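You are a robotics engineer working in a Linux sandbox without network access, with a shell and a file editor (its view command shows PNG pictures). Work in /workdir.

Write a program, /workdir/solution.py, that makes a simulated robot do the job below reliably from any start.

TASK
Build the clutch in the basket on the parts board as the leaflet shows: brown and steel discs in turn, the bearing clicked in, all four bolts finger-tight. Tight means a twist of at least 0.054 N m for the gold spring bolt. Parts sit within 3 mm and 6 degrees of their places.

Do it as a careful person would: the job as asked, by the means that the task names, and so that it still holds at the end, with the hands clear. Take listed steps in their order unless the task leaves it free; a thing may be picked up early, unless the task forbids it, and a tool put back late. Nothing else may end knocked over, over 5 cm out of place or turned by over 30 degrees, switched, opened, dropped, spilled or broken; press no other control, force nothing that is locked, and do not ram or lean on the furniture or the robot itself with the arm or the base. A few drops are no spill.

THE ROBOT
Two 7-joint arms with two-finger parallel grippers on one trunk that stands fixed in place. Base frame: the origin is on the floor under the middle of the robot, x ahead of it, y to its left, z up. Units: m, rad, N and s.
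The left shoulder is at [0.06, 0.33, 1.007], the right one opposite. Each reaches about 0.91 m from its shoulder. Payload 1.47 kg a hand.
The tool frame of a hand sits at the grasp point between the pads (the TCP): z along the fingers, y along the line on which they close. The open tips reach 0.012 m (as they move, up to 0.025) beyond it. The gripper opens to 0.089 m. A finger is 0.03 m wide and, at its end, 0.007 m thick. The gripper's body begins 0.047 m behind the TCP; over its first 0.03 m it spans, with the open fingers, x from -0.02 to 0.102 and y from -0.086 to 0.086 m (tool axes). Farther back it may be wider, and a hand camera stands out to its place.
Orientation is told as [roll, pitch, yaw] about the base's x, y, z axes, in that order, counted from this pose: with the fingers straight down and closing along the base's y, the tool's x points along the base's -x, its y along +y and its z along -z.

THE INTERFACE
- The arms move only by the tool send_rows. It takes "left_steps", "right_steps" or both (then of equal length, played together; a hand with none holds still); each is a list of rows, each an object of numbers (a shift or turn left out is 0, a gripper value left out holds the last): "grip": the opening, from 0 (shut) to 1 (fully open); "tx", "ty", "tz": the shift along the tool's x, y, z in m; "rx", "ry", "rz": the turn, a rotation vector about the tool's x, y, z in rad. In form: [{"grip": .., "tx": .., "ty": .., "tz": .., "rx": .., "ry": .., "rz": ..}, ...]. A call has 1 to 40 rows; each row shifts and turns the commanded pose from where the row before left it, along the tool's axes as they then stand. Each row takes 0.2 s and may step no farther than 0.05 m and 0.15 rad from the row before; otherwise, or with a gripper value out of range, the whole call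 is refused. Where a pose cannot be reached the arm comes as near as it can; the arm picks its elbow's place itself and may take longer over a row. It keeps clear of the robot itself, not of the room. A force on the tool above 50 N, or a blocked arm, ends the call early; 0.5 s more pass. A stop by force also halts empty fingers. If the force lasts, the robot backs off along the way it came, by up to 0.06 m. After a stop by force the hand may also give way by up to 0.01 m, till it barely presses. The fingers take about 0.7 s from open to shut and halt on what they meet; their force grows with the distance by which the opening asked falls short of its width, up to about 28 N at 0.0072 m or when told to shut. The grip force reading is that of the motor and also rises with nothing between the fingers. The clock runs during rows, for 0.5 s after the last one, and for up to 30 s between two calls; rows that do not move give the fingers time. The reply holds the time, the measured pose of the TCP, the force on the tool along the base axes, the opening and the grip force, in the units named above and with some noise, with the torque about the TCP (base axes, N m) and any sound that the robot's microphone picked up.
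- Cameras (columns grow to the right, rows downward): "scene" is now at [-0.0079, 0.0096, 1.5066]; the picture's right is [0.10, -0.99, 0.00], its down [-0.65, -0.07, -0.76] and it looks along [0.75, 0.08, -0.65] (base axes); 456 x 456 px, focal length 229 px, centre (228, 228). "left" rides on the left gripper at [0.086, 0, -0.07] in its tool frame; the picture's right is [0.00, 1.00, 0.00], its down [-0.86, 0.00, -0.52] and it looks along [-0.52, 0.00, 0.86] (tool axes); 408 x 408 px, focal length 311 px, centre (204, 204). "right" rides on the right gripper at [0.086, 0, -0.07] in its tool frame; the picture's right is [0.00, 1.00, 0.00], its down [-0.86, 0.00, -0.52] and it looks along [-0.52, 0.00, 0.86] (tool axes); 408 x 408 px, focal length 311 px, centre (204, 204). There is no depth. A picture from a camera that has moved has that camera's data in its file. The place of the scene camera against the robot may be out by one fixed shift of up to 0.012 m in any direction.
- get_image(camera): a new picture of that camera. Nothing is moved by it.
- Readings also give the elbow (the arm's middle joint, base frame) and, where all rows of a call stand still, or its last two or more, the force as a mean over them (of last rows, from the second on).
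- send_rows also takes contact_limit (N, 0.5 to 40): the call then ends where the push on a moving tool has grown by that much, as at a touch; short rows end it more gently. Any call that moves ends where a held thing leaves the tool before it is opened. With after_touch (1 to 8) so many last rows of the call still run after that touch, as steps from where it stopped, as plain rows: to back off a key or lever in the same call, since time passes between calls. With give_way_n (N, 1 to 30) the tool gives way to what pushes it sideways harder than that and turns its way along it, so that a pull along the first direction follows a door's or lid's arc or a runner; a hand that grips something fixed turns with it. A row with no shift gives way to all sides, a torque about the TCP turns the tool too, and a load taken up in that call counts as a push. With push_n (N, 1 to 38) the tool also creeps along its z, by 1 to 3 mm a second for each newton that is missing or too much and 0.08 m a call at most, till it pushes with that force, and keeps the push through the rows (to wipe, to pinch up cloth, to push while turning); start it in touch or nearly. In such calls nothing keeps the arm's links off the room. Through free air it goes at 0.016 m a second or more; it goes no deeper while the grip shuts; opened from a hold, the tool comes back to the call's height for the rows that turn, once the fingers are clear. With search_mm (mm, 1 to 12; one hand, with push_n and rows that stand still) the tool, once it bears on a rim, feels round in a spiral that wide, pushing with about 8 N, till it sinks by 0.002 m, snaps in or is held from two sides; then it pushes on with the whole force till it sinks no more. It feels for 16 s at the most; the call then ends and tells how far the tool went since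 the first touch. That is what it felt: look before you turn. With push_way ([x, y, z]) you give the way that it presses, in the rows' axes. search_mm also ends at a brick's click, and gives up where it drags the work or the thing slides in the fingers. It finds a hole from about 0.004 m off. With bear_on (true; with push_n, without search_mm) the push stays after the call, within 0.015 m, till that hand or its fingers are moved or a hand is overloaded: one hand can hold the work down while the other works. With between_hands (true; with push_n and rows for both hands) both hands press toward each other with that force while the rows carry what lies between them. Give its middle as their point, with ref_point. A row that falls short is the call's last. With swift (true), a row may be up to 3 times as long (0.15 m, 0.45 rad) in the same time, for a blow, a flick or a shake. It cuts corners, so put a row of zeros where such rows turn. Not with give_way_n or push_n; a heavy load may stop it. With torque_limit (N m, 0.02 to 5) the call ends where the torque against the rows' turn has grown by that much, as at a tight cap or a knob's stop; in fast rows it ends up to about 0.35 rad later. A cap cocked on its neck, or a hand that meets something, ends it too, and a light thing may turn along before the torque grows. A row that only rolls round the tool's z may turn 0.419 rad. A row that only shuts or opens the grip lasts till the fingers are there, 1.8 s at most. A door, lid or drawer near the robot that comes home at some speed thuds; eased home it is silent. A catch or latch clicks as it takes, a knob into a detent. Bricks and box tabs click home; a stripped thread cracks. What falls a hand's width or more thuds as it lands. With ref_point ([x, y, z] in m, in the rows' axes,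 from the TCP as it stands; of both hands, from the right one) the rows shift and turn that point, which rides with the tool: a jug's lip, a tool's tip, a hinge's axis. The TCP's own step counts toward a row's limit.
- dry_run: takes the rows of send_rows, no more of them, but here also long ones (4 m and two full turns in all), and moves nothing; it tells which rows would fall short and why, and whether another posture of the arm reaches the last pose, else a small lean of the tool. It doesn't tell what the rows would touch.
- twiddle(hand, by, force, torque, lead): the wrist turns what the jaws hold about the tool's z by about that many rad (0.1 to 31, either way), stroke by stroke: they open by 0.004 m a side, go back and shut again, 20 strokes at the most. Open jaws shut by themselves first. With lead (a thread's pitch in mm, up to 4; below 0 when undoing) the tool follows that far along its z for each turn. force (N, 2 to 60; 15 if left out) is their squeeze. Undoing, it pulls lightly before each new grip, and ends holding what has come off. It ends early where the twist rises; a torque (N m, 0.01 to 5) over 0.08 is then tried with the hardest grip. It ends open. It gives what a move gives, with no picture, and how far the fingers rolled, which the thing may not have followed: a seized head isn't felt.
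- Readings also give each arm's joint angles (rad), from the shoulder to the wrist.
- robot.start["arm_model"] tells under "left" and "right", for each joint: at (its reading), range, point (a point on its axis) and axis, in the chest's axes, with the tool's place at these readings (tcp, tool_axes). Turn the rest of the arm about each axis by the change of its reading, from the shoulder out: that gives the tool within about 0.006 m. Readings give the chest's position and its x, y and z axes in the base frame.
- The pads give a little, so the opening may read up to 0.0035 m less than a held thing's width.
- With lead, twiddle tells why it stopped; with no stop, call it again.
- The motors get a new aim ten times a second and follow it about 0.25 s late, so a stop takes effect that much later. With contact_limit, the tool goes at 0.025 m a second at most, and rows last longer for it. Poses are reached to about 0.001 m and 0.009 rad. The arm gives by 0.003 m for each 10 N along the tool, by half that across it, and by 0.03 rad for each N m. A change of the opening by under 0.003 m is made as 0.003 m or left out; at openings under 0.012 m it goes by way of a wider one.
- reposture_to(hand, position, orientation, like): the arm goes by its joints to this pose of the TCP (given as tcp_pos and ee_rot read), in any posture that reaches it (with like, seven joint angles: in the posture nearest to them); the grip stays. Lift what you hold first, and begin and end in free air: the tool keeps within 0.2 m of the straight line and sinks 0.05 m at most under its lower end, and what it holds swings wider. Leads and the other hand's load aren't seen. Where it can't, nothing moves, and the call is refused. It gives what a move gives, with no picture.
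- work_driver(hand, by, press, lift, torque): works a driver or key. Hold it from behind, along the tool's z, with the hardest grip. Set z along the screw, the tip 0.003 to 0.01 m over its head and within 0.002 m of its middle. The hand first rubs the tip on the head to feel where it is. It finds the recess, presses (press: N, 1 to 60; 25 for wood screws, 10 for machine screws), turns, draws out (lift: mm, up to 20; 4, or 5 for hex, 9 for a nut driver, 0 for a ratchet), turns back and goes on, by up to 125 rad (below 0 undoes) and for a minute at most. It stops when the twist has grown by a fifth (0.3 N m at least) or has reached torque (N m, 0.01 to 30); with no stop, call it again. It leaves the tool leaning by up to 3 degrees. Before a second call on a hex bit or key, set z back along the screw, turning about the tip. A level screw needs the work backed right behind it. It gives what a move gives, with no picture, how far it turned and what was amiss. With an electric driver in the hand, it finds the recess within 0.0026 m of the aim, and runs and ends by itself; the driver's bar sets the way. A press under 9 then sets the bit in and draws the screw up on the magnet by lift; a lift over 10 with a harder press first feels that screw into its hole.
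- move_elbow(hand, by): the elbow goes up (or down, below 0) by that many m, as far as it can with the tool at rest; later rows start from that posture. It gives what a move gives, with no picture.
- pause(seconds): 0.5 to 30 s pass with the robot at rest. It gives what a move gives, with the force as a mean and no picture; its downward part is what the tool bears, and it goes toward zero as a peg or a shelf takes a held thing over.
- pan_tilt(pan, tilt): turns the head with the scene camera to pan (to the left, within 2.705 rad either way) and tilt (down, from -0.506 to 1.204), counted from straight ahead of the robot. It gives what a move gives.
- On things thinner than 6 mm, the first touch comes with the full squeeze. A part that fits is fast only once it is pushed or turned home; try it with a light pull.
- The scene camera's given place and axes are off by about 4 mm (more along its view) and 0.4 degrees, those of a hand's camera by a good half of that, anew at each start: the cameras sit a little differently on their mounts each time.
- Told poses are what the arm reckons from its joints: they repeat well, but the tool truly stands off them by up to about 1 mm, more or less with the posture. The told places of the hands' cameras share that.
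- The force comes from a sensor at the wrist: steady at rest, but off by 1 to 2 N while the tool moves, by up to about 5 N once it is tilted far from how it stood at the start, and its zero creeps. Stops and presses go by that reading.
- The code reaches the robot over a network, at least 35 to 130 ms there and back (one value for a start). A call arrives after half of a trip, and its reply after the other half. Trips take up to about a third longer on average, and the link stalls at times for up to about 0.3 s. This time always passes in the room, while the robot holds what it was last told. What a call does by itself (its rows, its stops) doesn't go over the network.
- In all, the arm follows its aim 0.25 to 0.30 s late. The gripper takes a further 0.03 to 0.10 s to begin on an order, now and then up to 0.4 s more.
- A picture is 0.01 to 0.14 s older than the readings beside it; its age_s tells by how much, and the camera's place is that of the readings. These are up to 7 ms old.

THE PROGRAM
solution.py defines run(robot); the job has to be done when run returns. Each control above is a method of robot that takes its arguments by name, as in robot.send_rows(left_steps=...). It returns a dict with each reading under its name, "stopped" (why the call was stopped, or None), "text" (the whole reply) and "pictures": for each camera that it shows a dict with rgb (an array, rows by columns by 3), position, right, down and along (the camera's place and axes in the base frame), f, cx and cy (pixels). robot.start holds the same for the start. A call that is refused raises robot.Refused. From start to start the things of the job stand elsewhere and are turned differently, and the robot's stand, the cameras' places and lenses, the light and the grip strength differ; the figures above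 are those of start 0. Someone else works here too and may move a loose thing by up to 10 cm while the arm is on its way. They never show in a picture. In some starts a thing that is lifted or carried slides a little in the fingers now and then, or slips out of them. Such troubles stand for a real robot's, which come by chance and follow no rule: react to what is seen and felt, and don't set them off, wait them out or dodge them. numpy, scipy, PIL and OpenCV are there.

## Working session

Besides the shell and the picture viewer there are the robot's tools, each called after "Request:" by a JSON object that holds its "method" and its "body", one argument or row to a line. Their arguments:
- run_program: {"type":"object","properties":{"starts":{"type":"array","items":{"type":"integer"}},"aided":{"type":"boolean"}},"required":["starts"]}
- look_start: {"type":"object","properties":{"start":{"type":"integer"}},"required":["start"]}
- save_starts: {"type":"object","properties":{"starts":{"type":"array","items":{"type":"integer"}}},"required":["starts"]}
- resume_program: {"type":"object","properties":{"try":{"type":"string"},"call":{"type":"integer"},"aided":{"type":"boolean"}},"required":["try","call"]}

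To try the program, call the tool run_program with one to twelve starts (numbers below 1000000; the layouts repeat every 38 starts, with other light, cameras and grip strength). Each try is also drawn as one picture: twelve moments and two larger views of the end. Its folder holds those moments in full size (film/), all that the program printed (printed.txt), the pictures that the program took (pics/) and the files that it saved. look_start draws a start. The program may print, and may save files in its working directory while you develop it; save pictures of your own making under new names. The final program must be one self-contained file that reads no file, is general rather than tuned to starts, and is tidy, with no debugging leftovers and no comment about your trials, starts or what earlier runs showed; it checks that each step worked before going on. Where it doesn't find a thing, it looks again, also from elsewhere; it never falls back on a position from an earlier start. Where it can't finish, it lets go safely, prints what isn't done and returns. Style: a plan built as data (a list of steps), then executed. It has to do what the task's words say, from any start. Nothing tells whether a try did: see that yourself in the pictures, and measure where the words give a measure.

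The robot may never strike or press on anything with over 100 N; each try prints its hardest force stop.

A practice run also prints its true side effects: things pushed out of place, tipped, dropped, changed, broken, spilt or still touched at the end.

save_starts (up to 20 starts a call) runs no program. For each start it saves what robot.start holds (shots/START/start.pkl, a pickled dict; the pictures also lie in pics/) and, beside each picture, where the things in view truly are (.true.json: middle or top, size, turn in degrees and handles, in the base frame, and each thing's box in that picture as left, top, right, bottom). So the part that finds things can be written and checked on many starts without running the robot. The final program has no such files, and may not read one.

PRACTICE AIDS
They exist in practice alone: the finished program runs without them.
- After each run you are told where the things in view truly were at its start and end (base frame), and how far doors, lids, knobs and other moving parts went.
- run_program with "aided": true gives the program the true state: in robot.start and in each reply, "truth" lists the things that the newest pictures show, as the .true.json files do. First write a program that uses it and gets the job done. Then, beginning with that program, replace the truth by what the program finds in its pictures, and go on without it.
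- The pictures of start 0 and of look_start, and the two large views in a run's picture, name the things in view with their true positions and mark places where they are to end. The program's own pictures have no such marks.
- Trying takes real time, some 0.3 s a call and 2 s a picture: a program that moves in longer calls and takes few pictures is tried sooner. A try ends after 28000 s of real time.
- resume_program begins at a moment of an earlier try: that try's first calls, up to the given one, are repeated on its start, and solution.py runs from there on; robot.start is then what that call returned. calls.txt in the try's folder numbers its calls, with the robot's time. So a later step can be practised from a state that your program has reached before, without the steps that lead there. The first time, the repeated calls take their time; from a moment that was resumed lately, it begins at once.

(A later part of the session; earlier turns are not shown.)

```bash
cd /workdir && cat src/i_work.py
```

```text
# --------------------------------------------------------------------------- fitting the parts

@dataclass(frozen=True)
class Socket:
    """Levels in the basket, for the lower end of a part on its way in."""
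    rim: float  # the highest thing that it can catch on
    inside: float  # below this it is in
    slack: float  # it may be let go so far above its seat


SOCKETS = {PLATE: Socket(POST_TOP, 46 * MM, 18 * MM), BEARING: Socket(50.3 * MM, 48.3 * MM, 2.5 * MM),
           SPRING: Socket(POST_TOP, 36 * MM, 7 * MM), BOLT: Socket(POST_TOP, 53.2 * MM, 2 * MM),
           PIN: Socket(52 * MM, 48 * MM, 2.5 * MM)}
PROBES = 0.8 * MM * np.array([i * X + j * heading(60 * DEG) for i, j in itertools.product(range(-3, 4), repeat=2) if abs(i + j) < 4])
DISC_PITCH = 22 * DEG
TIGHT_TORQUE, TIGHT_BOLT = 0.10, 43 * MM


class Fitter(Worker):
    """The skills that put the clutch together."""

    def __init__(self, robot):
        super().__init__(robot)
        self.failures = []  # tool poses at which the fingers have just failed to get a part

    def level_of(self, where):
        return where[2, 3] - self.bench.basket[2, 3]

    def overhead(self, point, tips, width, yaws, arms=None):
        """The easiest arm and pose, fingers pointing down, with the tips at a level over a point of the basket."""
        spot, leans = (self.bench.basket @ shift(*point[:2], tips))[:3, 3], np.repeat([0, 2, 4, 6], len(yaws))

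        def rate(arm):
            across = unit(np.cross(spot - arm.chain.shoulder, Z))
            tools = np.array([pose(spot) @ spin(across, lean * DEG) @ spin(Z, yaw_of(self.bench.basket) + yaw)
                              @ pose(axes=HAND_DOWN) @ shift(z=-tip_reach(width)) for lean, yaw in zip(leans, itertools.cycle(yaws))])
            over = arm.chain.solve(moved(tools, 25 * MM * Z), self.bench.heights())[1]
            return arm.best_of(tools, over + 0.3 * leans ** 2, checked=False)
        return self.easiest(rate, arms)

    def hover_over(self, arm, tool, angles, width):
        """Looks at the basket from over a tool pose in it; gives that pose anew, and the picture."""
        local = inverse(self.bench.basket) @ tool
        way, posture = arm.lifted(tool, angles, 55 * MM)
        arm.travel(way[-1], posture, width)
        shot = arm.shoot()
        self.measure_basket(shot)
        return self.bench.basket @ local, shot

    def feel_top(self, point, expected):
        """Sets the shut finger tips on what is at a point of the basket; gives the picture taken before."""
        arm, tool, angles = self.overhead(point, expected, 0, np.arange(8) * 45 * DEG)
        tool, shot = self.hover_over(arm, tool, angles, FULL_OPENING)
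        arm.grip(0)
        arm.settle(moved(tool, 18 * MM * Z), 0.02)
        arm.feel(moved(tool, -4 * MM * Z))
        return shot, self.level_of(arm.tool @ shift(z=tip_reach(0)))

    # ----- small parts

    def grasp(self, arm, part, where, grip, up=Z):
        """Comes down on a part, whose pose is where, and shuts the fingers on it.

        Close to the floor, the fingers feel for it and take their height from there.
        """
        tool = where @ grip.tool
        self.failures.append(tool)
        gap = self.bench.heights(without=part).finger_gap(tool[None], grip.opening, 0)[0]
        by_floor = gap < 6 * MM and (part.kind.hole > 0 or grip.width > 2 * part.kind.radius - MM)
        arm.move(moved(tool, 30 * MM * up), step=0.02)
        arm.settle(moved(tool, 9 * MM * up), 0.02)
        if arm.feel(moved(tool, -(gap + 2.5 * MM) * by_floor * Z), 4) or by_floor:
            early = (arm.tool - tool)[:3, 3] @ up + gap * by_floor
            if early > 2.5 * MM:
                raise Setback(f"the fingers met something on their way to the {part.kind.name}")
            arm.rise(max(gap * by_floor, 0.5 * MM))
            where = moved(where, early * by_floor * Z)
        if not max(grip.width - grip.give, 0.4 * MM) < arm.grip(0) < grip.width + 2 * MM:
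            arm.grip(grip.opening)
            raise Setback(f"the fingers missed the {part.kind.name}")
        self.failures.clear()
        self.bench.loose.remove(part)
        arm.load = Part(part.kind, inverse(arm.aim) @ where)

    def take(self, part, move):
        arm = self.use(move.arm)
        if part.shots[0].arm is not arm:
            part.shots = [self.look(part.middle, 0.17, 45, arms=[arm]).without_fitted(part.kind)]
        arm.travel(move.start @ move.grip.tool @ HOVER, width=move.grip.opening)
        where = self.confirm(part, arm.shoot().without_fitted(part.kind))
        self.grasp(arm, part, nearest_alike(where, move.start, part.kind), move.grip)
        arm.rise(30 * MM, 0.01)

    def put_down(self, arm, where, settled):
        """Sets the held part down on the board, and notes how it should then lie."""
        tool, kind = where @ inverse(arm.load.pose), arm.load.kind
        arm.travel(moved(tool, 30 * MM * Z))
        arm.move(moved(tool, 8 * MM * Z), step=0.015)
        arm.feel(moved(tool, -4 * MM * Z))
        arm.let_go(max(kind.opening, arm.width + 7 * MM))
        self.bench.loose.insert(0, Part(kind, settled))
        arm.rise(35 * MM, 0.01)

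    def plate_offset(self, shot, seat):
        """How far a seat on the pressure plate is from its place, as the plate has some play."""
        basket, plate = self.bench.basket, next(part for part in self.bench.fitted if part.kind is PLATE)
        sightings = sightings_of([shot], PLATE_OUTLINE, basket @ plate.pose, self.bench.heights())
        where, share, _ = fit_edges(sightings, basket @ plate.pose, (0.7, 0.7, 1, 0, 0, 1.5))
        offset = carry(inverse(basket) @ where @ inverse(plate.pose), np.array([seat]))[0] - seat
        return offset * (1, 1, 0) * (share > 0.35)

    def insert(self, move, seat):
        """Lowers the held part into its place, feeling round for the way in, and lets it go."""
        arm, bench = move.arm, self.bench
        kind, socket = arm.load.kind, SOCKETS[arm.load.kind]
        end = inverse(bench.basket) @ move.end
        above = moved(end, (socket.rim + 5 * MM - end[2, 3]) * Z)
        arm.travel(bench.basket @ above @ inverse(arm.load.pose) @ shift(z=-30 * MM))
        shot = arm.shoot().without(Part(kind, arm.tool @ arm.load.pose))
        self.measure_basket(shot)
        offset = self.plate_offset(shot, seat) if kind in (BEARING, SPRING, PIN) else 0
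        levels, index = np.full(len(PROBES), np.nan), norm(PROBES).argmin()
        while True:
            start, goal = (bench.basket @ moved(where, offset + PROBES[index]) @ inverse(arm.load.pose) for where in (above, end))
            if np.isnan(levels).all():
                arm.settle(start, 0.015)
            else:
                arm.move(moved(arm.aim, (start - arm.aim)[2, 3] * Z), start, step=0.015)
            arm.feel(moved(goal, -2 * MM * Z))
            levels[index] = self.level_of(arm.tool @ arm.load.pose)
            inside = socket.inside + np.clip(np.nanmax(levels) - socket.rim - MM, 0, 4 * MM)  # it may have slid in the fingers
            if levels[index] < inside:
                break
            index = np.nanargmin(levels)
            if levels[index] >= inside:
                if not np.isnan(levels).any():
                    raise Setback(f"the {kind.name} doesn't go in")
                deepest = PROBES[levels < levels[index] + 3 * MM].mean(0)
                index = np.where(np.isnan(levels), norm(PROBES - deepest), np.inf).argmin()
        arm.let_go(move.grip.width + LET_GO)
        bench.fitted.append(Part(kind, pose(seat)))
        arm.rise(20 * MM, 0.01)

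    def check_seat(self):
        """Makes sure by touch, and by colour where that tells, that the last part fitted is in its seat."""
        bench, part = self.bench, self.bench.fitted[-1]
        expected = max(part.pose[2, 3] + part.kind.length, POST_TOP * (part.kind is SPRING))
        shot, top = self.feel_top(part.pose[:3, 3], expected)
        shot.arm.rise(24 * MM)
        colour, seen = {SPRING: SPRING, BEARING: SEAL}.get(part.kind), True
        if colour:
            ring = carry(bench.basket @ part.pose, circle(colour.radius - 1.5 * MM, part.kind.length))
            seen = shot.sample(colour_map(shot, colour), shot.project(ring)).mean() > 0.15
        if abs(top - expected) > 3 * MM or not seen:
            bench.loose.insert(0, Part(part.kind, bench.basket @ bench.fitted.pop().pose))
            raise Setback(f"the {part.kind.name} isn't in its seat")

    def fit_part(self, step):
        """Brings a small part or the plate to its seat, by way of the board if it has to be turned."""
        bench = self.bench
        if bench.fitted[-1].kind is step.kind and norm(bench.fitted[-1].pose[:3, 3] - step.seat) < MM:
            return self.check_seat()
        for _ in range(8):
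            part, goal = self.find(step.kind), bench.basket @ pose(step.seat)
            if norm(part.middle - Part(step.kind, goal).middle) < 3 * MM and tilt_of(part.pose) < 10 * DEG:
                bench.loose.remove(part)
                return bench.fitted.append(Part(step.kind, pose(step.seat)))
            move = Planner(self.arms, bench, part, self.failures).next_move(goal, SOCKETS[step.kind].slack)
            if not move:
                raise Setback(f"no grip takes the {step.kind.name} from where it lies")
            self.take(part, move)
            if move.end is None:
                self.set_aside(move.arm)
            elif move.settled is not None:
                self.put_down(move.arm, move.end, move.settled)
            else:
                self.insert(move, step.seat)
                return self.check_seat()
        raise Setback(f"the {step.kind.name} can't be turned the right way up")

    def click_bearing(self, step):
        """Presses the bearing home with the shut finger tips."""
        shot, top = self.feel_top(step.seat, step.seat[2] + BEARING.length)
        arm = shot.arm
        for force in (30, 37) if top > step.seat[2] + BEARING.length - 3 * MM else ():
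            if not self.clicked():
                arm.send([{}] * 15, push_n=force)
        arm.send([{"tz": -0.01}] * 3)
        arm.aim = arm.tool
        if not self.clicked():
            raise Setback("the bearing didn't click")
        self.bench.fitted[-1].pose = pose(step.seat)

    def clicked(self):
        return any("snap" in sound or "click" in sound for arm in self.both for sound in arm.heard)

    def tighten_bolt(self, step):
        """Turns a bolt in by its head until it is finger-tight, and feels that it is down."""
        flange, width = BOLT.body[1, 1], 16 * MM
        arm, tool, angles = self.overhead(step.seat, step.seat[2] + flange, width, np.arange(12) * 30 * DEG)
        tool, _ = self.hover_over(arm, tool, angles, width)
        arm.settle(moved(tool, 20 * MM * Z), 0.02)
        stopped = ""
        for _ in range(5):
            arm.feel(moved(arm.aim, (tool[2, 3] - 3 * MM - arm.aim[2, 3]) * Z))
            height = self.level_of(arm.tool) - tip_reach(width) - flange - step.seat[2]
            if height > 10.5 * MM:
                raise Setback("the bolt isn't in its hole")
            if height < 1.8 * MM and "twist at the wrist rose" in stopped:
                self.bench.fitted[-1].pose = pose(step.seat)
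                arm.rise(15 * MM)
                return arm.rise(25 * MM)
            arm.rise(1.5 * MM)
            for _ in range(4):
                stopped = arm.call("twiddle", hand=arm.side, by=15, lead=1.0, torque=TIGHT_TORQUE)["stopped"] or ""
                if stopped:
                    break
            arm.aim = arm.tool
            arm.grip(width)
            arm.rise(2 * MM)
        raise Setback("the bolt isn't tight")

    # ----- discs

    def disc_in_basket(self, kind, seat):
        """The pose of a disc that is in its seat or, if brown, lies on top of the basket; else None."""
        bench = self.bench
        arm, tool, angles = self.overhead((0, 0), 40 * MM, FULL_OPENING, np.arange(4) * 90 * DEG)
        shot = self.hover_over(arm, tool, angles, FULL_OPENING)[1]
        room, seated = bench.with_only().heights(), bench.basket @ pose(seat)
        if kind is STEEL:
            return seated if brownness(shot, kind, seated, room) < 0.05 else None
        on_top = bench.basket @ level(0, 0, WALL_TOP, 22.5 * DEG)
        on_top = scan(sightings_of([shot], disc_outline(kind, kind.length), on_top, None), on_top, 14 * MM, 22 * DEG, 1.5 * MM)
        on_top, _ = fit_disc_edges([shot], Part(kind, on_top), None, (2, 2, 0.5, 0, 0, 3), (3, 2, 1.5))
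        where = max(seated, on_top, key=lambda where: brownness(shot, kind, where, room))
        return where if brownness(shot, kind, where, room) > 0.3 else None

    def find_disc(self, kind, seat):
        """The next disc of this kind; one that has been let go or lost is looked for."""
        disc = next(part for part in self.bench.loose if part.kind is kind)
        if not disc.known:
            where = self.disc_in_basket(kind, seat) if self.bench.is_in_basket(disc.middle, 0.04) else None
            disc.pose, disc.known = self.search_disc(disc) if where is None else where, True
        return disc

    def slide_disc(self, disc, by):
        """Draws a flat disc along under the shut finger tips."""
        room = self.bench.heights(without=disc)
        tools = np.array([disc.pose @ spin(Z, azimuth) @ shift(50 * MM, 0, disc.kind.length) @ aligned(tip_reach(0) * Z, -Z, side * X)
                          for azimuth in np.arange(0, 360, 30) * DEG for side in (-1, 1)])
        costs = np.zeros(len(tools))
        for ends in tools, moved(tools, by):
            borne = room.gap((ends @ shift(z=tip_reach(0)))[:, :3, 3], -6) < 6 * MM
            costs += np.where(borne & (room.hand_gap(ends, 0, 4) > 0.5 * MM), 0, np.inf)
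        arm, hover, angles = self.easiest(lambda arm: arm.best_of(moved(tools, 25 * MM * Z), costs, checked=False))
        arm.travel(hover, angles, 0)
        disc.known = False
        arm.feel(moved(hover, -28 * MM * Z))
        arm.play([moved(arm.aim, by)], 4 * MM, push_n=5)
        arm.aim, disc.pose = arm.tool, moved(disc.pose, by)
        arm.rise(25 * MM, 0.01)

    def take_disc(self, disc, move):
        """Takes a disc, after a last look at it."""
        bench, kind, grip = self.bench, disc.kind, move.grip
        arm, room = self.use(move.arm), bench.heights(without=disc)
        hover = disc.pose @ grip.tool @ shift(z=-40 * MM)
        if grip.width == kind.length:
            (angles,), _ = arm.chain.solve(hover[None], room)
            arm.travel(hover @ spin(Z, -np.sign(angles[6]) * 55 * DEG), width=grip.opening)
        else:
            arm.travel(disc.pose @ grip.tool @ HOVER, width=FULL_OPENING if grip.width == RING_GRIP else grip.opening)
        shot = arm.shoot()
        if bench.is_in_basket(disc.middle):
            self.measure_basket(shot)
        where, share = fit_disc_edges([shot], disc, room, (2, 2, 2, 1, 1, 1))
        disc.known = False  # from now on, until it is in the hand
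        if share < 0.3:
            raise Setback(f"the {kind.name} is no longer where it was")
        where = moved(disc.pose, Part(kind, where).middle - disc.middle)
        arm.move(where @ grip.tool @ shift(z=-40 * MM))
        if grip.width == kind.length:
            self.draw_disc(arm, disc, where, grip)
        elif grip.width == RING_GRIP:
            self.hold_ring(arm, disc, where, grip)
        else:
            self.grasp(arm, disc, where, grip, -arm.aim[:3, 2])
            arm.rise(35 * MM, 0.01)

    def draw_disc(self, arm, disc, where, grip):
        """Pinches a disc's faces and draws it up in its own plane, and out of the rack toward the basket."""
        def uphill(normal):
            return unit(Z - normal[2] * normal)
        board = self.bench.board
        self.grasp(arm, disc, where, grip, uphill(where[:3, 2]))
        arm.load.pose = inverse(face_pinch(disc.kind, 22.5 * DEG))
        arm.move(moved(arm.aim, 33 * MM * uphill(arm.aim[:3, 1])), step=0.01)
        out = moved(arm.aim, 0.042 * Z - 0.13 * board[:3, 1])
        if (inverse(board) @ where)[1, 3] > RACK_Y - 0.04 and arm.reaches(out):
            arm.move(out, step=0.02)

    def hold_ring(self, arm, disc, where, grip):
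        """Puts the fingers into a disc and spreads them till their backs hold it."""
        tool = where @ grip.tool
        self.failures.append(tool)
        arm.grip(grip.opening)
        arm.move(tool @ shift(z=-22 * MM))
        if arm.feel(tool, 4) and norm((arm.tool - tool)[:3, 3]) > 3.5 * MM:
            raise Setback(f"the fingers don't get into the {disc.kind.name}")
        arm.grip(RING_GRIP + 7 * MM)
        self.failures.clear()
        self.bench.loose.remove(disc)
        arm.load = Part(disc.kind, inverse(arm.aim) @ where)

    def leave_disc(self, arm, width, seat):
        """Lets a disc go over the basket; until it is seen, a brown one counts as lying on top of it."""
        kind = arm.load.kind
        arm.let_go(width)
        self.bench.loose.insert(0, Part(kind, self.bench.basket @ shift(z=WALL_TOP if kind is BROWN else seat[2]), known=False))

    def lay_disc(self, arm, seat):
        """Slants a pinched disc over the basket, sets its far edge down and lets it drop.

        A steel disc goes straight to its seat; a brown one is laid with its tabs on the basket's wall.
        """
        bench, disc, room = self.bench, arm.load, self.bench.heights()
        by_faces, brown = arm.width < 6 * MM, disc.kind is BROWN
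        opening = (14 * MM if brown else 9 * MM) if by_faces else arm.width + 8 * MM
        far_edge = shift(51.6 * MM, 0, WALL_TOP + 3.5 * MM) if brown else shift(53 * MM, 0, seat[2] + 2.5 * MM)
        slanted = far_edge @ spin(Y, 10 * DEG if brown and not by_faces else DISC_PITCH) @ shift(-DISC_OUTSIDE)
        across = disc.middle - tip_reach(arm.width) * Z
        tools = np.array([bench.basket @ spin(Z, azimuth * DEG) @ slanted @ inverse(aligned(disc.middle, normal, np.cross(normal, across)))
                          for azimuth in np.arange(0 if brown and by_faces else 22.5, 360, 45)
                          for normal in (disc.pose[:3, 2], -disc.pose[:3, 2])])
        raised = np.maximum(0, 1.5 * MM - room.finger_gap(tools, opening, 1))
        tools = moved(tools, raised[:, None] * Z)
        costs = np.where(room.gap(carry(tools, body_points(opening)), 6).min(1) < 5 * MM, np.inf, raised / (3 * MM))
        _, hover, angles = self.easiest(lambda arm: arm.best_of(moved(tools, 35 * MM * Z), costs, checked=False), [arm])
        local, ahead = inverse(bench.basket) @ moved(hover, -35 * MM * Z), unit(hover[:3, :3] @ across * (1, 1, 0))
        arm.travel(hover, angles)
        shot = arm.shoot()
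        self.measure_basket(shot.without(Part(disc.kind, arm.tool @ disc.pose)) if by_faces else shot)
        tool = bench.basket @ local
        for by in np.array([0, -2.5, 2, -5]) * MM:
            arm.move(moved(tool, 30 * MM * Z + by * ahead))
            if not arm.feel(moved(tool, by * ahead), 4) or (arm.tool - tool)[2, 3] < 4 * MM or brown:
                break
        self.leave_disc(arm, opening, seat)
        if brown and by_faces:
            tips = arm.aim @ shift(z=tip_reach(opening))
            lowered = pose(bench.basket[:3, 3] - 46.3 * MM * ahead + 62 * MM * Z, (spin(np.cross(Z, ahead), 20 * DEG) @ tips)[:3, :3])
            arm.move(*between(tips, lowered, 4 * MM) @ shift(z=-tip_reach(opening)))
        arm.move(arm.aim @ shift(z=-20 * MM), step=3 * MM)

    def drop_in(self, arm, seat):
        """Centres a disc that is held from inside over the basket, turns its tabs to the slots and lets it slide down."""
        bench, disc = self.bench, Part(arm.load.kind, arm.aim @ arm.load.pose)
        height = WALL_TOP + 2.2 * MM + arm.load.middle[2] + disc.kind.length / 2
        arm.rise(max(3.5 * MM, height - self.level_of(arm.aim) + disc.kind.radius * np.sin(tilt_of(disc.pose))))
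        centred = aligned(bench.basket[:3, 3] + height * Z, -Z, arm.aim[:3, 1])
        turn = wrapped(yaw_of(centred @ arm.load.pose) - yaw_of(bench.basket), 45 * DEG) * (disc.kind is BROWN)
        arm.move(centred, *between(centred, centred @ spin(Z, turn), turn=0.06), step=4 * MM)
        arm.feel(moved(arm.aim, -8.5 * MM * Z))
        self.leave_disc(arm, 64 * MM, seat)
        arm.rise(35 * MM, 0.01)

    def fit_disc(self, step):
        """Brings a disc to its seat, from the rack or from wherever it has come to lie."""
        bench, seated = self.bench, Part(step.kind, pose(step.seat))
        for _ in range(9):
            if self.active.load:
                place = self.drop_in if self.active.width > RING_GRIP / 2 else self.lay_disc
                place(self.active, step.seat)
            disc = self.find_disc(step.kind, step.seat)
            if norm(disc.middle - carry(bench.basket, seated.middle[None])[0]) < 2.5 * MM:
                bench.loose.remove(disc)
                return bench.fitted.append(seated)
            planner = Planner(self.arms, bench, disc, self.failures)
            if move := planner.disc_move():
                self.take_disc(disc, move)
            elif (slide := planner.disc_slide()) is not None:
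                self.slide_disc(disc, slide)
            else:
                disc.known = False
                raise Setback(f"no grip takes the {step.kind.name} from where it lies")
        raise Setback(f"the {step.kind.name} doesn't go down into the basket")

    # ----- when something goes wrong

    def set_aside(self, arm):
        """Puts the held part down on a free spot of the board, the same way up."""
        bench, kind, room = self.bench, arm.load.kind, self.bench.heights()
        axes = pose(axes=(arm.aim @ arm.load.pose)[:3, :3])
        places = np.array([room.resting(kind, pose(spot) @ spin(Z, yaw) @ axes)
                           for spot in bench.free_spots(kind, room) for yaw in np.arange(8) * 45 * DEG])
        tools = places @ inverse(arm.load.pose)
        tools = moved(tools, np.maximum(0, MM - room.finger_gap(tools, arm.width + 7 * MM, 0))[:, None] * Z)
        _, tool, _ = self.easiest(lambda arm: arm.best_of(tools, 0, checked=False), [arm])
        self.put_down(arm, tool @ arm.load.pose, tool @ arm.load.pose)

    def make_safe(self):
        """Lifts the working hand clear and puts down what it holds."""
        arm = self.active
        if arm:
            arm.aim = arm.tool
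            with contextlib.suppress(Setback):
                arm.rise(24 * MM, 0.01)
                arm.rise(20 * MM)
            with contextlib.suppress(Setback):
                if arm.load and arm.load.kind in SMALL_PARTS:
                    self.set_aside(arm)
```

```bash
cd /workdir && cat src/g_grips.py src/h_eyes.py
```

```text
# --------------------------------------------------------------------------- choosing grips

STEEPEST_HAND = 62 * DEG
HOVER = shift(z=-55 * MM)  # from a gripping pose back to where the camera has the part in view
LET_GO = 4.5 * MM  # by how much the fingers open in the basket
RESTAGE_COST = 4.0
DISC_BITE = 6.5 * MM
RING_GRIP = 73.5 * MM  # the opening at which the fingers' backs hold a disc from inside


@dataclass(frozen=True, eq=False)
class Grip:
    tool: np.ndarray  # the tool's pose in the part's frame
    width: float
    opening: float  # of the fingers, when they come down round the part
    lean: float = 0.0  # of the tool against the part's axis
    cost: float = 0.0
    give: float = 3.5 * MM  # by how much the width may come out less


def inset(tools, points, width):
    """How far inside the outline of the pads each point is, seen along the line on which they close."""
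    local = carry(inverse(tools), points)
    return np.minimum(PAD_HALF - np.abs(local[..., 0]), tip_reach(width) - local[..., 2])


@functools.cache
def grips_of(kind):
    """The ways in which the pads can take a part by one of its handles and touch nothing wider."""
    grips, most = [], {PLATE: 30, BEARING: 45, SPRING: 90}.get(kind, 165)
    for low, high, radius in kind.body[list(kind.handles)]:
        length, width = high - low, 2 * radius
        heights = [low + length / 2] + [high - 6 * MM] * int(length > 0.02)
        depths = (3 * MM, 5.5 * MM) if length > 0.02 else np.arange(5) * 1.3 * MM
        wider = [edge_points(np.array([-1, 1]) * np.sqrt(r ** 2 - radius ** 2), (0, 0), (a, b), MM)
                 for a, b, r in kind.body if r > radius]
        for lean, height, depth, offset in itertools.product(ticks(most, 15) * DEG, heights, depths, (0, -7, 7, -11, 11)):
            tool = shift(z=height) @ spin(Y, lean) @ pose(axes=HAND_DOWN) @ shift(offset * MM, 0, depth - tip_reach(width))
            insets = inset(tool, np.linspace(low, high, 20)[:, None] * Z, width)
            contact, bite = (insets > 0.6 * MM).mean() * length, np.quantile(insets, 1 - 1.7 * MM / length)
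            if bite > MM and all(inset(tool, points, width).max() < -1.2 * MM for points in wider):
                cost = 1.5 * ramp(contact, 7 * MM, 2 * MM) + 4 * ramp(bite, 4 * MM, MM) ** 2 + 0.5 * (offset / 11) ** 2
                grips.append(Grip(tool, width, kind.opening, lean, cost))
    return grips


def face_pinch(kind, azimuth=0.0, lean=0.0, side=1):
    """The tool's pose in a disc's frame, with the pads on the faces of its rim."""
    rim = spin(Z, azimuth) @ shift(DISC_OUTSIDE - DISC_BITE, 0, kind.length / 2)
    return rim @ spin(Y, lean) @ aligned(tip_reach(kind.length) * X, -X, side * Z)


def disc_grips(disc, on_basket):
    """The ways to take a disc: by its faces near its top, across the width of its ring, or from inside."""
    kind, uphill = disc.kind, np.arctan2(disc.pose[2, 1], disc.pose[2, 0])
    grips = [Grip(face_pinch(kind, azimuth, lean, side), kind.length, kind.opening,
                  cost=40 * abs(lean) + 10 * wrapped(azimuth - uphill) ** 2)
             for azimuth, lean, side in itertools.product(np.arange(22.5, 360, 45) * DEG, ticks(17.5, 2.5) * DEG, (-1, 1))]
    inner = np.sqrt(DISC_INSIDE ** 2 - PAD_HALF ** 2)
    width, azimuths = kind.radius - inner, np.arange(0, 360, 45 if kind is BROWN else 22.5) * DEG
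    for azimuth, along, across, depth in itertools.product(azimuths, ticks(20, 20) * DEG, ticks(24, 12) * DEG, np.array([1, 4.5, 8.5]) * MM):
        bite = depth + kind.length / 2 - PAD_HALF * np.tan(abs(along)) - width / 2 * np.tan(abs(across))
        band = spin(Z, azimuth) @ shift(inner + width / 2, 0, kind.length / 2) @ spin(X, along) @ spin(Y, across)
        cost = 3 + 3 * ramp(bite, 5.5 * MM, 2 * MM) + depth / (6 * MM) + abs(across) / (5 * DEG)
        grips += [Grip(band @ aligned((tip_reach(width) - depth) * Z, -Z, side * X), width, width + 8 * MM, cost=cost)
                  for side in (-1, 1) if bite > 2 * MM]
    holds = itertools.product(np.arange(0, 360, 22.5) * DEG, (4.6, 3), (64, 67, 70)) if on_basket else ()
    return grips + [Grip(level(0, 0, kind.length / 2 + tip_reach(RING_GRIP) - depth * MM, yaw) @ pose(axes=HAND_DOWN),
                         RING_GRIP, opening * MM, cost=4.6 - depth + ((opening - 64) / 6) ** 2) for yaw, depth, opening in holds]


def symmetries_of(kind):
    """The turns that leave a part as it is."""
    rolls = [spin(Z, angle * DEG) for angle in range(0, 360, 90 if kind is PLATE else 15)]
    flip = shift(z=kind.length) @ spin(Y, np.pi)
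    return np.array(rolls + [flip @ roll for roll in rolls if kind is SPRING])


def nearest_alike(where, like, kind):
    """The same placing of a part as where, turned as nearly as it can be like another pose."""
    if kind is PLATE:
        return min(where @ symmetries_of(kind), key=lambda turned: norm(rotation_vector(inverse(like) @ turned)))
    axis = where[:3, 2] * np.sign(where[:3, 2] @ like[:3, 2])
    return aligned(Part(kind, where).middle - axis * kind.length / 2, axis, like[:3, 1])


@dataclass
class Reach:
    """For each arm and grip, the best tool pose at which a part has a certain pose, and its cost."""
    where: np.ndarray
    costs: np.ndarray
    tools: np.ndarray


@dataclass
class Move:
    arm: Arm
    grip: Grip
    start: np.ndarray  # the part's pose as it is taken
    end: np.ndarray = None  # and as it is let go; None if any free spot will do
    settled: np.ndarray = None  # where it then comes to lie; None if that is its goal


class Planner:
    """Finds the arm, the grip and, if need be, a stop on the table that bring a part to a goal."""

    def __init__(self, arms, bench, part, failures=()):
        self.arms, self.bench, self.part, self.kind = arms, bench, part, part.kind
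        self.failures = failures  # tool poses at which the fingers failed to get the part
        self.room = bench.heights(without=part)
        self.grips = disc_grips(part, bench.is_in_basket(part.middle)) if part.kind.hole else grips_of(part.kind)
        self.quality = np.array([grip.cost for grip in self.grips])
        self.leans = np.array([grip.lean for grip in self.grips])

    def stance_costs(self, tools):
        """For each arm, what it costs to bring the hand down to each of these tool poses."""
        gaps = np.minimum(self.room.gap(carry(tools, body_points(self.kind.opening)), 8).min(1),
                          self.room.hand_gap(tools @ HOVER, self.kind.opening, 3))
        costs = np.where(gaps < 6 * MM, np.inf, ramp(gaps, 20 * MM, 6 * MM)) + 1.5 * ((np.pi - tilt_of(tools)) / STEEPEST_HAND) ** 2
        for failed in self.failures:
            likeness = np.abs(tools[:, :3, 1] @ failed[:3, 1]) * (tools[:, :3, 2] @ failed[:3, 2])
            costs += 3 * ramp(likeness, 0.8, 0.97) * (norm((tools - failed)[:, :3, 3]) < 0.03)
        return np.array([costs + arm.chain.solve(tools, self.room)[1] for arm in self.arms])

    def finger_costs(self, tools, opening):
        """What it costs that the open fingers pass close by other things."""
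        points = carry(tools, finger_points(opening))
        return sum(0.9 * ramp(self.room.gap(points, berth).min(-1), 0.7 * MM, -1.5 * MM) for berth in (2, 4))

    def reach(self, where, slack=0.0, opening=None):
        """Rates all grips on the part at a pose, or at up to slack above it."""
        kind, room = self.kind, self.room
        turned = where @ symmetries_of(kind)
        if tilt_of(where) > 25 * DEG and tilt_of(where) < 155 * DEG:
            turned = turned[np.abs(turned[:, 2, 1]) < 0.3]
        tools = turned[None] @ np.array([grip.tool for grip in self.grips])[:, None]
        costs = np.where(np.pi - tilt_of(tools) < STEEPEST_HAND, 0.0, np.inf)
        widths = np.array([grip.width for grip in self.grips])
        for width in set(widths):
            which = np.nonzero(np.isfinite(costs) & (widths == width)[:, None])
            spread = width + opening if opening else kind.opening
            gaps = room.finger_gap(tools[which], spread, 0)
            raised = np.maximum(0, 0.8 * MM - gaps)
            tools[which] = moved(tools[which], np.minimum(raised, slack)[:, None] * Z)
            costs[which] += np.where(raised > slack, np.inf, 1.5 * raised / (slack + MM))
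            which = np.nonzero(np.isfinite(costs) & (widths == width)[:, None])
            costs[which] += self.finger_costs(tools[which], spread)

        families = sorted(set(self.leans))
        family = np.searchsorted(families, self.leans)
        totals = np.full((len(self.arms), len(families), len(turned)), np.inf)
        best = np.array([np.where(family == f, costs.T + self.quality, np.inf).argmin(1) for f in range(len(families))])
        f, r = np.nonzero(np.isfinite(costs[best, np.arange(len(turned))]) & (family[best] == np.arange(len(families))[:, None]))
        if len(f):
            totals[:, f, r] = self.stance_costs(tools[best[f, r], r])
        costs = costs + totals[:, family]
        return Reach(where, costs.min(2), tools[np.arange(len(self.grips)), costs.argmin(2)])

    def stops(self):
        """Ways to let the part go on a free spot, each rated as it then lies and as it is let go."""
        kind, stops = self.kind, []
        for spot, azimuth in itertools.product(self.bench.free_spots(kind, self.room), np.arange(0, 360, 60)):
            def lying(tilt):
                axis = Z * np.cos(tilt * DEG) + heading(yaw_of(self.bench.board) + azimuth * DEG) * np.sin(tilt * DEG)
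                return self.room.resting(kind, along_axis(spot, axis, kind))

            for rest, releases in kind.rests:
                if rest or not azimuth:
                    settled = self.reach(lying(rest))
                stops += [(settled, self.reach(lying(tilt), 3 * MM), abs(tilt - rest) / 8) for tilt in releases if tilt or not azimuth]
        return stops

    def next_move(self, goal, slack):
        """The next move of the part on its way to a goal, or to up to slack above it."""
        pick, fit = self.reach(self.part.pose), self.reach(goal, slack, LET_GO)
        options = [(fit.costs + (self.leans / (25 * DEG)) ** 2, fit, None)]
        if (pick.costs + self.quality + options[0][0]).min() > RESTAGE_COST + 1.5:
            for _ in range(3):
                to_go = np.min([costs for costs, _, _ in options], 0) + self.quality
                options[1:] = [(release.costs + risk + RESTAGE_COST + (settled.costs + to_go).min(), release, settled.where)
                               for settled, release, risk in self.stops]
        totals = np.array([costs for costs, _, _ in options]) + pick.costs + self.quality
        for index in np.argsort(totals, axis=None)[:200]:
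            option, a, g = np.unravel_index(index, totals.shape)
            arm, (_, release, settled) = self.arms[a], options[option]
            tools = np.array([pick.tools[a, g], release.tools[a, g]])
            if np.isfinite(totals[option, a, g]) and self.is_in_reach(arm, tools):
                return Move(arm, self.grips[g], *(tools @ inverse(self.grips[g].tool)), settled)
        return self.rough_move()

    def is_in_reach(self, arm, tools):
        return np.isfinite(arm.chain.solve(np.vstack([tools, tools @ HOVER]), self.room)[1]).all()

    def rough_move(self):
        """Any way at all to get the part between the fingers, so as to carry it to a better place."""
        part, grips = self.part, []
        rims = carry(part.pose, part.kind.rims().reshape(-1, 3))
        for yaw, pitch in itertools.product(np.arange(0, 360, 15) * DEG, ticks(54, 18) * DEG):
            across = (rims - part.middle) @ heading(yaw + np.pi / 2)
            width, opening = np.ptp(across), np.ptp(across) + 5 * MM
            sides = rims[across < across.min() + MM], rims[across > across.max() - MM]
            centred = level(*part.middle, yaw) @ shift(y=across.min() + width / 2) @ spin(Y, pitch) @ pose(axes=HAND_DOWN)
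            tools = np.array([centred @ shift(x, 0, z - tip_reach(min(width, FULL_OPENING)))
                              for x in ticks(16 * MM, 4 * MM) for z in ticks(9 * MM, 1.5 * MM)])
            if opening < FULL_OPENING:
                bites = np.min([inset(tools, side, width).max(1) for side in sides], 0)
                skew = norm(np.cross(sides[0].mean(0) - sides[1].mean(0), centred[:3, 1]))
                costs = np.where((bites > 0) & (self.room.finger_gap(tools, opening, 0) > 0.5 * MM),
                                 4 * ramp(bites, 5 * MM, 0) ** 2 + self.finger_costs(tools, opening) + skew / (5 * MM), np.inf)
                grips.append(Grip(inverse(part.pose) @ tools[costs.argmin()], width, opening, cost=costs.min(), give=width - 2 * MM))
        return self.any_move(grips)

    def disc_move(self):
        """The easiest way to take a disc; None if there is none."""
        tools, costs = self.part.pose @ np.array([grip.tool for grip in self.grips]), np.full(len(self.grips), np.inf)
        openings = np.array([grip.opening for grip in self.grips])
        for opening in set(openings):
            which = np.flatnonzero((openings == opening) & (np.pi - tilt_of(tools) < STEEPEST_HAND))
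            which = which[self.room.finger_gap(tools[which], opening, 0) > 0.2 * MM]
            costs[which] = self.quality[which] + self.finger_costs(tools[which], opening)
        return self.any_move([replace(grip, cost=cost) for grip, cost in zip(self.grips, costs) if np.isfinite(cost)])

    def disc_slide(self):
        """The shortest free slide after which a flat disc can be taken, as a vector; None if there is none."""
        disc, others = self.part, [part for part in self.bench.loose if part is not self.part]
        ring = carry(disc.pose, np.vstack([circle(radius, count=64) for radius in (DISC_INSIDE - 2 * MM, disc.kind.radius + 2 * MM)]))
        ways = heading(yaw_of(self.bench.board) + np.arange(12) * 30 * DEG) if tilt_of(disc.pose) < 6 * DEG else ()
        for length, way in itertools.product(np.arange(10, 160, 10) * MM, ways):
            free = self.room.gap(ring + np.linspace(0, length + 5 * MM, 30)[:, None, None] * way).min() > self.room.gap(ring).min() - MM
            if free and self.room.gap(disc.middle + length * way, -20) < 8 * MM:
                slid = Part(disc.kind, moved(disc.pose, length * way))
                if Planner(self.arms, self.bench.with_only(slid, *others), slid).disc_move():
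                    return (length + 5 * MM) * way
        return None

    def any_move(self, grips):
        """The easiest of these grips on the part as it lies, with no regard to where it is to go; else None."""
        if not grips:
            return None
        tools = self.part.pose @ np.array([grip.tool for grip in grips])
        ways = [4 * norm((tools - arm.aim)[:, :3, 3]) + 0.3 * norm(rotation_vector(inverse(arm.aim) @ tools)) for arm in self.arms]
        totals = self.stance_costs(tools) + ways + [grip.cost for grip in grips]
        for a, g in zip(*np.unravel_index(np.argsort(totals, axis=None)[:100], totals.shape)):
            free = self.room.gap(carry(tools[g], body_points(grips[g].opening)), 4).min() > 3 * MM
            if np.isfinite(totals[a, g]) and free and self.is_in_reach(self.arms[a], tools[g, None]):
                return Move(self.arms[a], grips[g], self.part.pose)
        return None


# --------------------------------------------------------------------------- looking round

SMALL_PARTS = {PLATE: 1, BEARING: 1, SPRING: 4, BOLT: 4, PIN: 1}
SURVEY = [(x, y, 0.28, 70) for x, y in ((-0.08, -0.33), (0.11, -0.33), (0.11, -0.13), (-0.08, -0.13), (-0.10, 0.06), (0.11, 0.06))]
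SEARCH = [(x, y, 0.22, 58) for x, y in ((0, 0), (0.16, 0.05), (0.16, -0.1), (0.2, -0.26), (0.15, -0.44), (0, -0.25),
                                        (-0.08, -0.44), (-0.16, -0.27), (-0.16, -0.1), (-0.14, 0.07))]

DISC_SEARCH = [(0, 0.17, 0), (0, 0, 0), (-0.15, 0.1, 0), (0.1, 0.1, 0), (0, 0.32, 0), (0, -0.18, 0)]


class Worker:
    """The robot with what it knows of the bench: finds things and measures them."""

    def __init__(self, robot):
        self.robot, self.readings = robot, dict(robot.start)
        self.bench = Bench(level(0.6, 0.1, MAT_HEIGHT))
        self.both = [Arm(robot, side, self.readings, self.bench) for side in ("left", "right")]
        self.arms = []  # those whose cameras are calibrated
        self.active = None

    def use(self, arm):
        """Makes room for one arm to work."""
        if arm is not self.active:
            for other in self.both:
                if other is not arm:
                    other.park()
            self.active = arm
        return arm

    def easiest(self, rate, arms=None):
        """Of the arms, the one for which rate(arm) gives the least cost: arm, tool pose, posture."""
        rated = [(*rate(arm), arm) for arm in arms or self.arms]
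        cost, tool, angles, arm = min(rated, key=lambda option: option[0] + 1.5 * (option[3] is not self.active))
        if np.isinf(cost):
            raise Setback("no arm reaches where it is needed")
        return self.use(arm), tool, angles

    def look(self, target, distance, elevation, unlike=(), arms=None, normal=None):
        """Takes a picture of a point, from another side than the given pictures."""
        eyes = [shot.eye for shot in unlike]
        arm, tool, angles = self.easiest(lambda arm: arm.view_of(target, distance, elevation * DEG, eyes, normal), arms)
        arm.travel(tool, angles, FULL_OPENING)
        return arm.shoot()

    def find_board(self):
        """Finds the board roughly with the scene camera, turning the head if it must."""
        for pan, tilt in (None, None), (0.2, 0.8), (0.7, 0.8), (-0.4, 0.8):
            if pan is not None:
                self.robot.pan_tilt(pan=pan, tilt=tilt)
            shot = Shot(self.robot.get_image(camera="scene")["pictures"]["scene"])
            board, match = match_pattern([shot], woodiness, board_pattern, np.array([0.6, 0.1, MAT_HEIGHT]), 0.6,
                                         ticks(75 * DEG, 5 * DEG), 8 * MM)
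            if match > 0.5:
                return self.bench.set_board(board)
        raise Setback("the parts board isn't in sight")

    def calibrate(self, arm):
        """Finds how a hand's camera sits on its mount, by rolling the wrist over the basket."""
        bench = self.bench
        target = bench.basket[:3, 3] + 0.04 * Z
        outward, tilts = unit((target - arm.chain.shoulder) * (1, 1, 0)), np.arange(0, 50, 5)[:, None] * DEG
        tools = [aligned(target - 0.09 * way, way, np.cross(outward, Z)) for way in outward * np.sin(tilts) - Z * np.cos(tilts)]
        cost, tool, angles = arm.best_of(np.array(tools), 3 * tilts[:, 0])
        if np.isinf(cost):
            return []
        shots, sense = [], np.sign(arm.chain.axes[6] @ arm.chain.tool_axes[:, 2])
        for wrist in np.linspace(2.4, -2.4, 5) * np.copysign(1, arm.angles[6]):
            goal = tool @ spin(Z, sense * (wrist - angles[6]))
            if bench.heights().hand_gap(goal[None], FULL_OPENING, 6)[0] > 12 * MM:
                self.use(arm).travel(goal, np.append(angles[:6], wrist), FULL_OPENING)
                shots.append(arm.shoot())
        if len(shots) < 3:
            return []
        board, _ = match_pattern(shots, woodiness, mat_pattern, bench.board[:3, 3], 0.04, yaw_of(bench.board) + ticks(8 * DEG, DEG), 2 * MM)
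        for outline, play, reaches in (MAT_OUTLINE, 10, (10, 5, 3, 2)), (np.vstack([MAT_OUTLINE, BASKET_OUTLINE]), 3, (3, 2, 1.5, 1.5)):
            sightings = sightings_of(shots, outline, board, Bench(board).heights())
            board, share, change = fit_edges(sightings, board, (play, play, 1, 0.3, 0.3, 2), reaches, (3, 3, 3, 0.4, 0.4, 0.4))
            arm.mount = arm.mount @ change
        if share < 0.55:
            arm.mount = np.eye(4)
            raise Setback(f"the {arm.side} camera doesn't show the basket clearly")
        bench.set_board(level(*board[:3, 3], yaw_of(board)))
        ring = carry(bench.board, np.array([point for point in circle(0.115, BOARD_TOP, 100) if point[1] < 0.1]))
        colours = np.vstack([shot.sample(shot.rgb, shot.project(ring))[shot.shows(shot.project(ring))] for shot in shots]) + 4
        arm.wood = np.median(np.log(colours[:, ::2] / colours[:, 1:2]), 0)
        return shots

    def get_bearings(self, _):
        """Finds board, leaflet and parts, and calibrates the hands' cameras."""
        self.find_board()
        shots = [shot for arm in self.both for shot in self.calibrate(arm)]
        self.arms = [arm for arm in self.both if any(shot.arm is arm for shot in shots)]
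        if not self.arms:
            raise Setback("no arm reaches the basket")
        self.find_leaflet(shots)
        views = self.tour(SURVEY)
        self.find_leaflet(shots + views)
        self.note_parts(views)

    def find_leaflet(self, shots):
        board = self.bench.board
        where, match = match_pattern(shots, paleness, leaflet_pattern, (board @ shift(0.2, 0, TABLE_TOP))[:3, 3], 0.09,
                                     yaw_of(board) + ticks(24 * DEG, 2 * DEG), 5 * MM)
        if match > 0.6:
            papers = [cv2.GaussianBlur(paper_map(shot), None, 1.0)[..., None] * (0.5, 0) for shot in shots]
            sightings = [Sighting(shot, LEAFLET_OUTLINE, where, None, paper) for shot, paper in zip(shots, papers)]
            where = scan(sightings, where, 0.04, 5 * DEG, 3 * MM, LEAFLET_HALF)
            self.bench.leaflet = fit_edges(sightings, where, (4, 4, 0, 0, 0, 1.5), (5, 3, 2))[0]

    def tour(self, views):
        """Pictures of points of the board, as far as the arms reach."""
        shots = []
        for x, y, distance, elevation in views:
            with contextlib.suppress(Setback):
                shots.append(self.look((self.bench.board @ shift(x, y))[:3, 3], distance, elevation))
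        return shots

    def note_parts(self, shots):
        """Notes where the pictures show small parts."""
        bench = self.bench
        bench.loose = [part for part in bench.loose if part.kind not in SMALL_PARTS]
        for kind, count in SMALL_PARTS.items():
            missing = count - sum(part.kind is kind for part in bench.fitted)
            for rank, (likelihood, middle) in enumerate(spot_parts(shots, kind, bench)):
                if missing and (rank < missing + 1 or likelihood > 0.2):
                    bench.loose.append(Part(kind, pose(middle - kind.length / 2 * Z)))

    def find(self, kind):
        """A loose part of this kind, with its pose measured from close by."""
        for views in None, SURVEY, SEARCH:
            if views:
                self.note_parts(self.tour(views))
            for part in [part for part in self.bench.loose if part.kind is kind]:
                with contextlib.suppress(Setback):
                    if self.inspect(part):
                        return part
                self.bench.loose.remove(part)
        raise Setback(f"no {kind.name} is to be seen")

    def inspect(self, part):
        """Works out from two close pictures how a part lies; False if they don't show it."""
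        shots = [self.look(part.middle, 0.17, 55).without_fitted(part.kind)]
        for elevation in 38, 60:
            shots.append(self.look(part.middle, 0.17, elevation, shots, [shots[0].arm]).without_fitted(part.kind))
            for earlier in shots[:-1]:
                where = self.make_out(part, [earlier, shots[-1]])
                if where is not None:
                    part.pose, part.shots = where, [earlier, shots[-1]]
                    return True
        return False

    def make_out(self, part, shots):
        room = self.bench.heights(without=part)
        if part.kind is PLATE:
            where = room.resting(PLATE, pose(part.middle))
            where = scan(sightings_of(shots, PLATE_OUTLINE, where, None), where, 12 * MM, 45 * DEG, 1.5 * MM, 27 * MM)
            return self.measure_plate(shots, where)
        study = Study(part.kind, shots, room)
        where = study.any_pose(part.middle)
        return where if study.agrees(where) else None

    def measure_plate(self, shots, where):
        """The plate's pose, from near the given one; None if the pictures don't show it there."""
        room = self.bench.with_only(Part(PLATE, where)).heights()
        where, share, _ = fit_edges(sightings_of(shots, PLATE_OUTLINE, where, room), where, (3, 3, 2, 1, 1, 5), (5, 3, 2, 1.5))
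        return where if share > 0.35 else None

    def confirm(self, part, shot):
        """Measures a part once more with the picture that the hand takes just before it grips."""
        shots = [other for other in part.shots if other.arm is shot.arm] + [shot]
        if part.kind is PLATE:
            where = self.measure_plate([shot], part.pose)
        else:
            room = self.bench.heights(without=part)
            study = Study(part.kind, shots, room)
            where = study.at_rest(study.refine(study.settle(part.pose, 6)[1], (3, 3, 3, 4, 4, 0)))
            where = where if Study(part.kind, [shot], room).agrees(where) else None
        if where is None:
            raise Setback(f"the {part.kind.name} is no longer where it was")
        return where

    def search_disc(self, disc):
        """The pose of a disc that has gone astray; it is sought first where it was lost, then all round."""
        bench, kind = self.bench, disc.kind
        slots = [bench.board @ shift(slot, RACK_Y, height) @ spin(Y, 90 * DEG) for racked, slot, height in RACK if racked is kind]
        for point in [disc.middle, *carry(bench.board, np.array(DISC_SEARCH))]:
            point, shots = np.array([*point[:2], bench.board[2, 3] + 0.03]), []
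            with contextlib.suppress(Setback):
                for elevation in 70, 52, 52:
                    shots.append(self.look(point, 0.30, elevation, shots))
            for ring in find_rings(shots, point, bench, slots)[:3] if len(shots) > 1 else ():
                with contextlib.suppress(Setback):
                    close = [self.look(ring[:3, 3], 0.22, 55, normal=ring[:3, 2])]
                    close.append(self.look(ring[:3, 3], 0.22, 55, close, [close[0].arm], ring[:3, 2]))
                    where = disc_on_ring(close, kind, ring, bench.heights(without=disc))
                    if where is not None:
                        return where
        raise Setback(f"the {kind.name} isn't to be seen")

    def measure_basket(self, shot):
        """Measures the basket as the arm of this picture sees it in its present posture."""
        bench, room = self.bench, self.bench.heights()
        where = bench.basket
        for span in 0, 12 * MM:
            sightings = sightings_of([shot], BASKET_OUTLINE, where, room)
            where = scan(sightings, where, span, span / 0.08)
            found, share, _ = fit_edges(sightings, where, (3, 3, 1.5, 0, 0, 2), (5, 3, 2, 1.5))
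            if share > 0.45:
                bench.basket = found
                return
        raise Setback("the basket isn't where it was")
```

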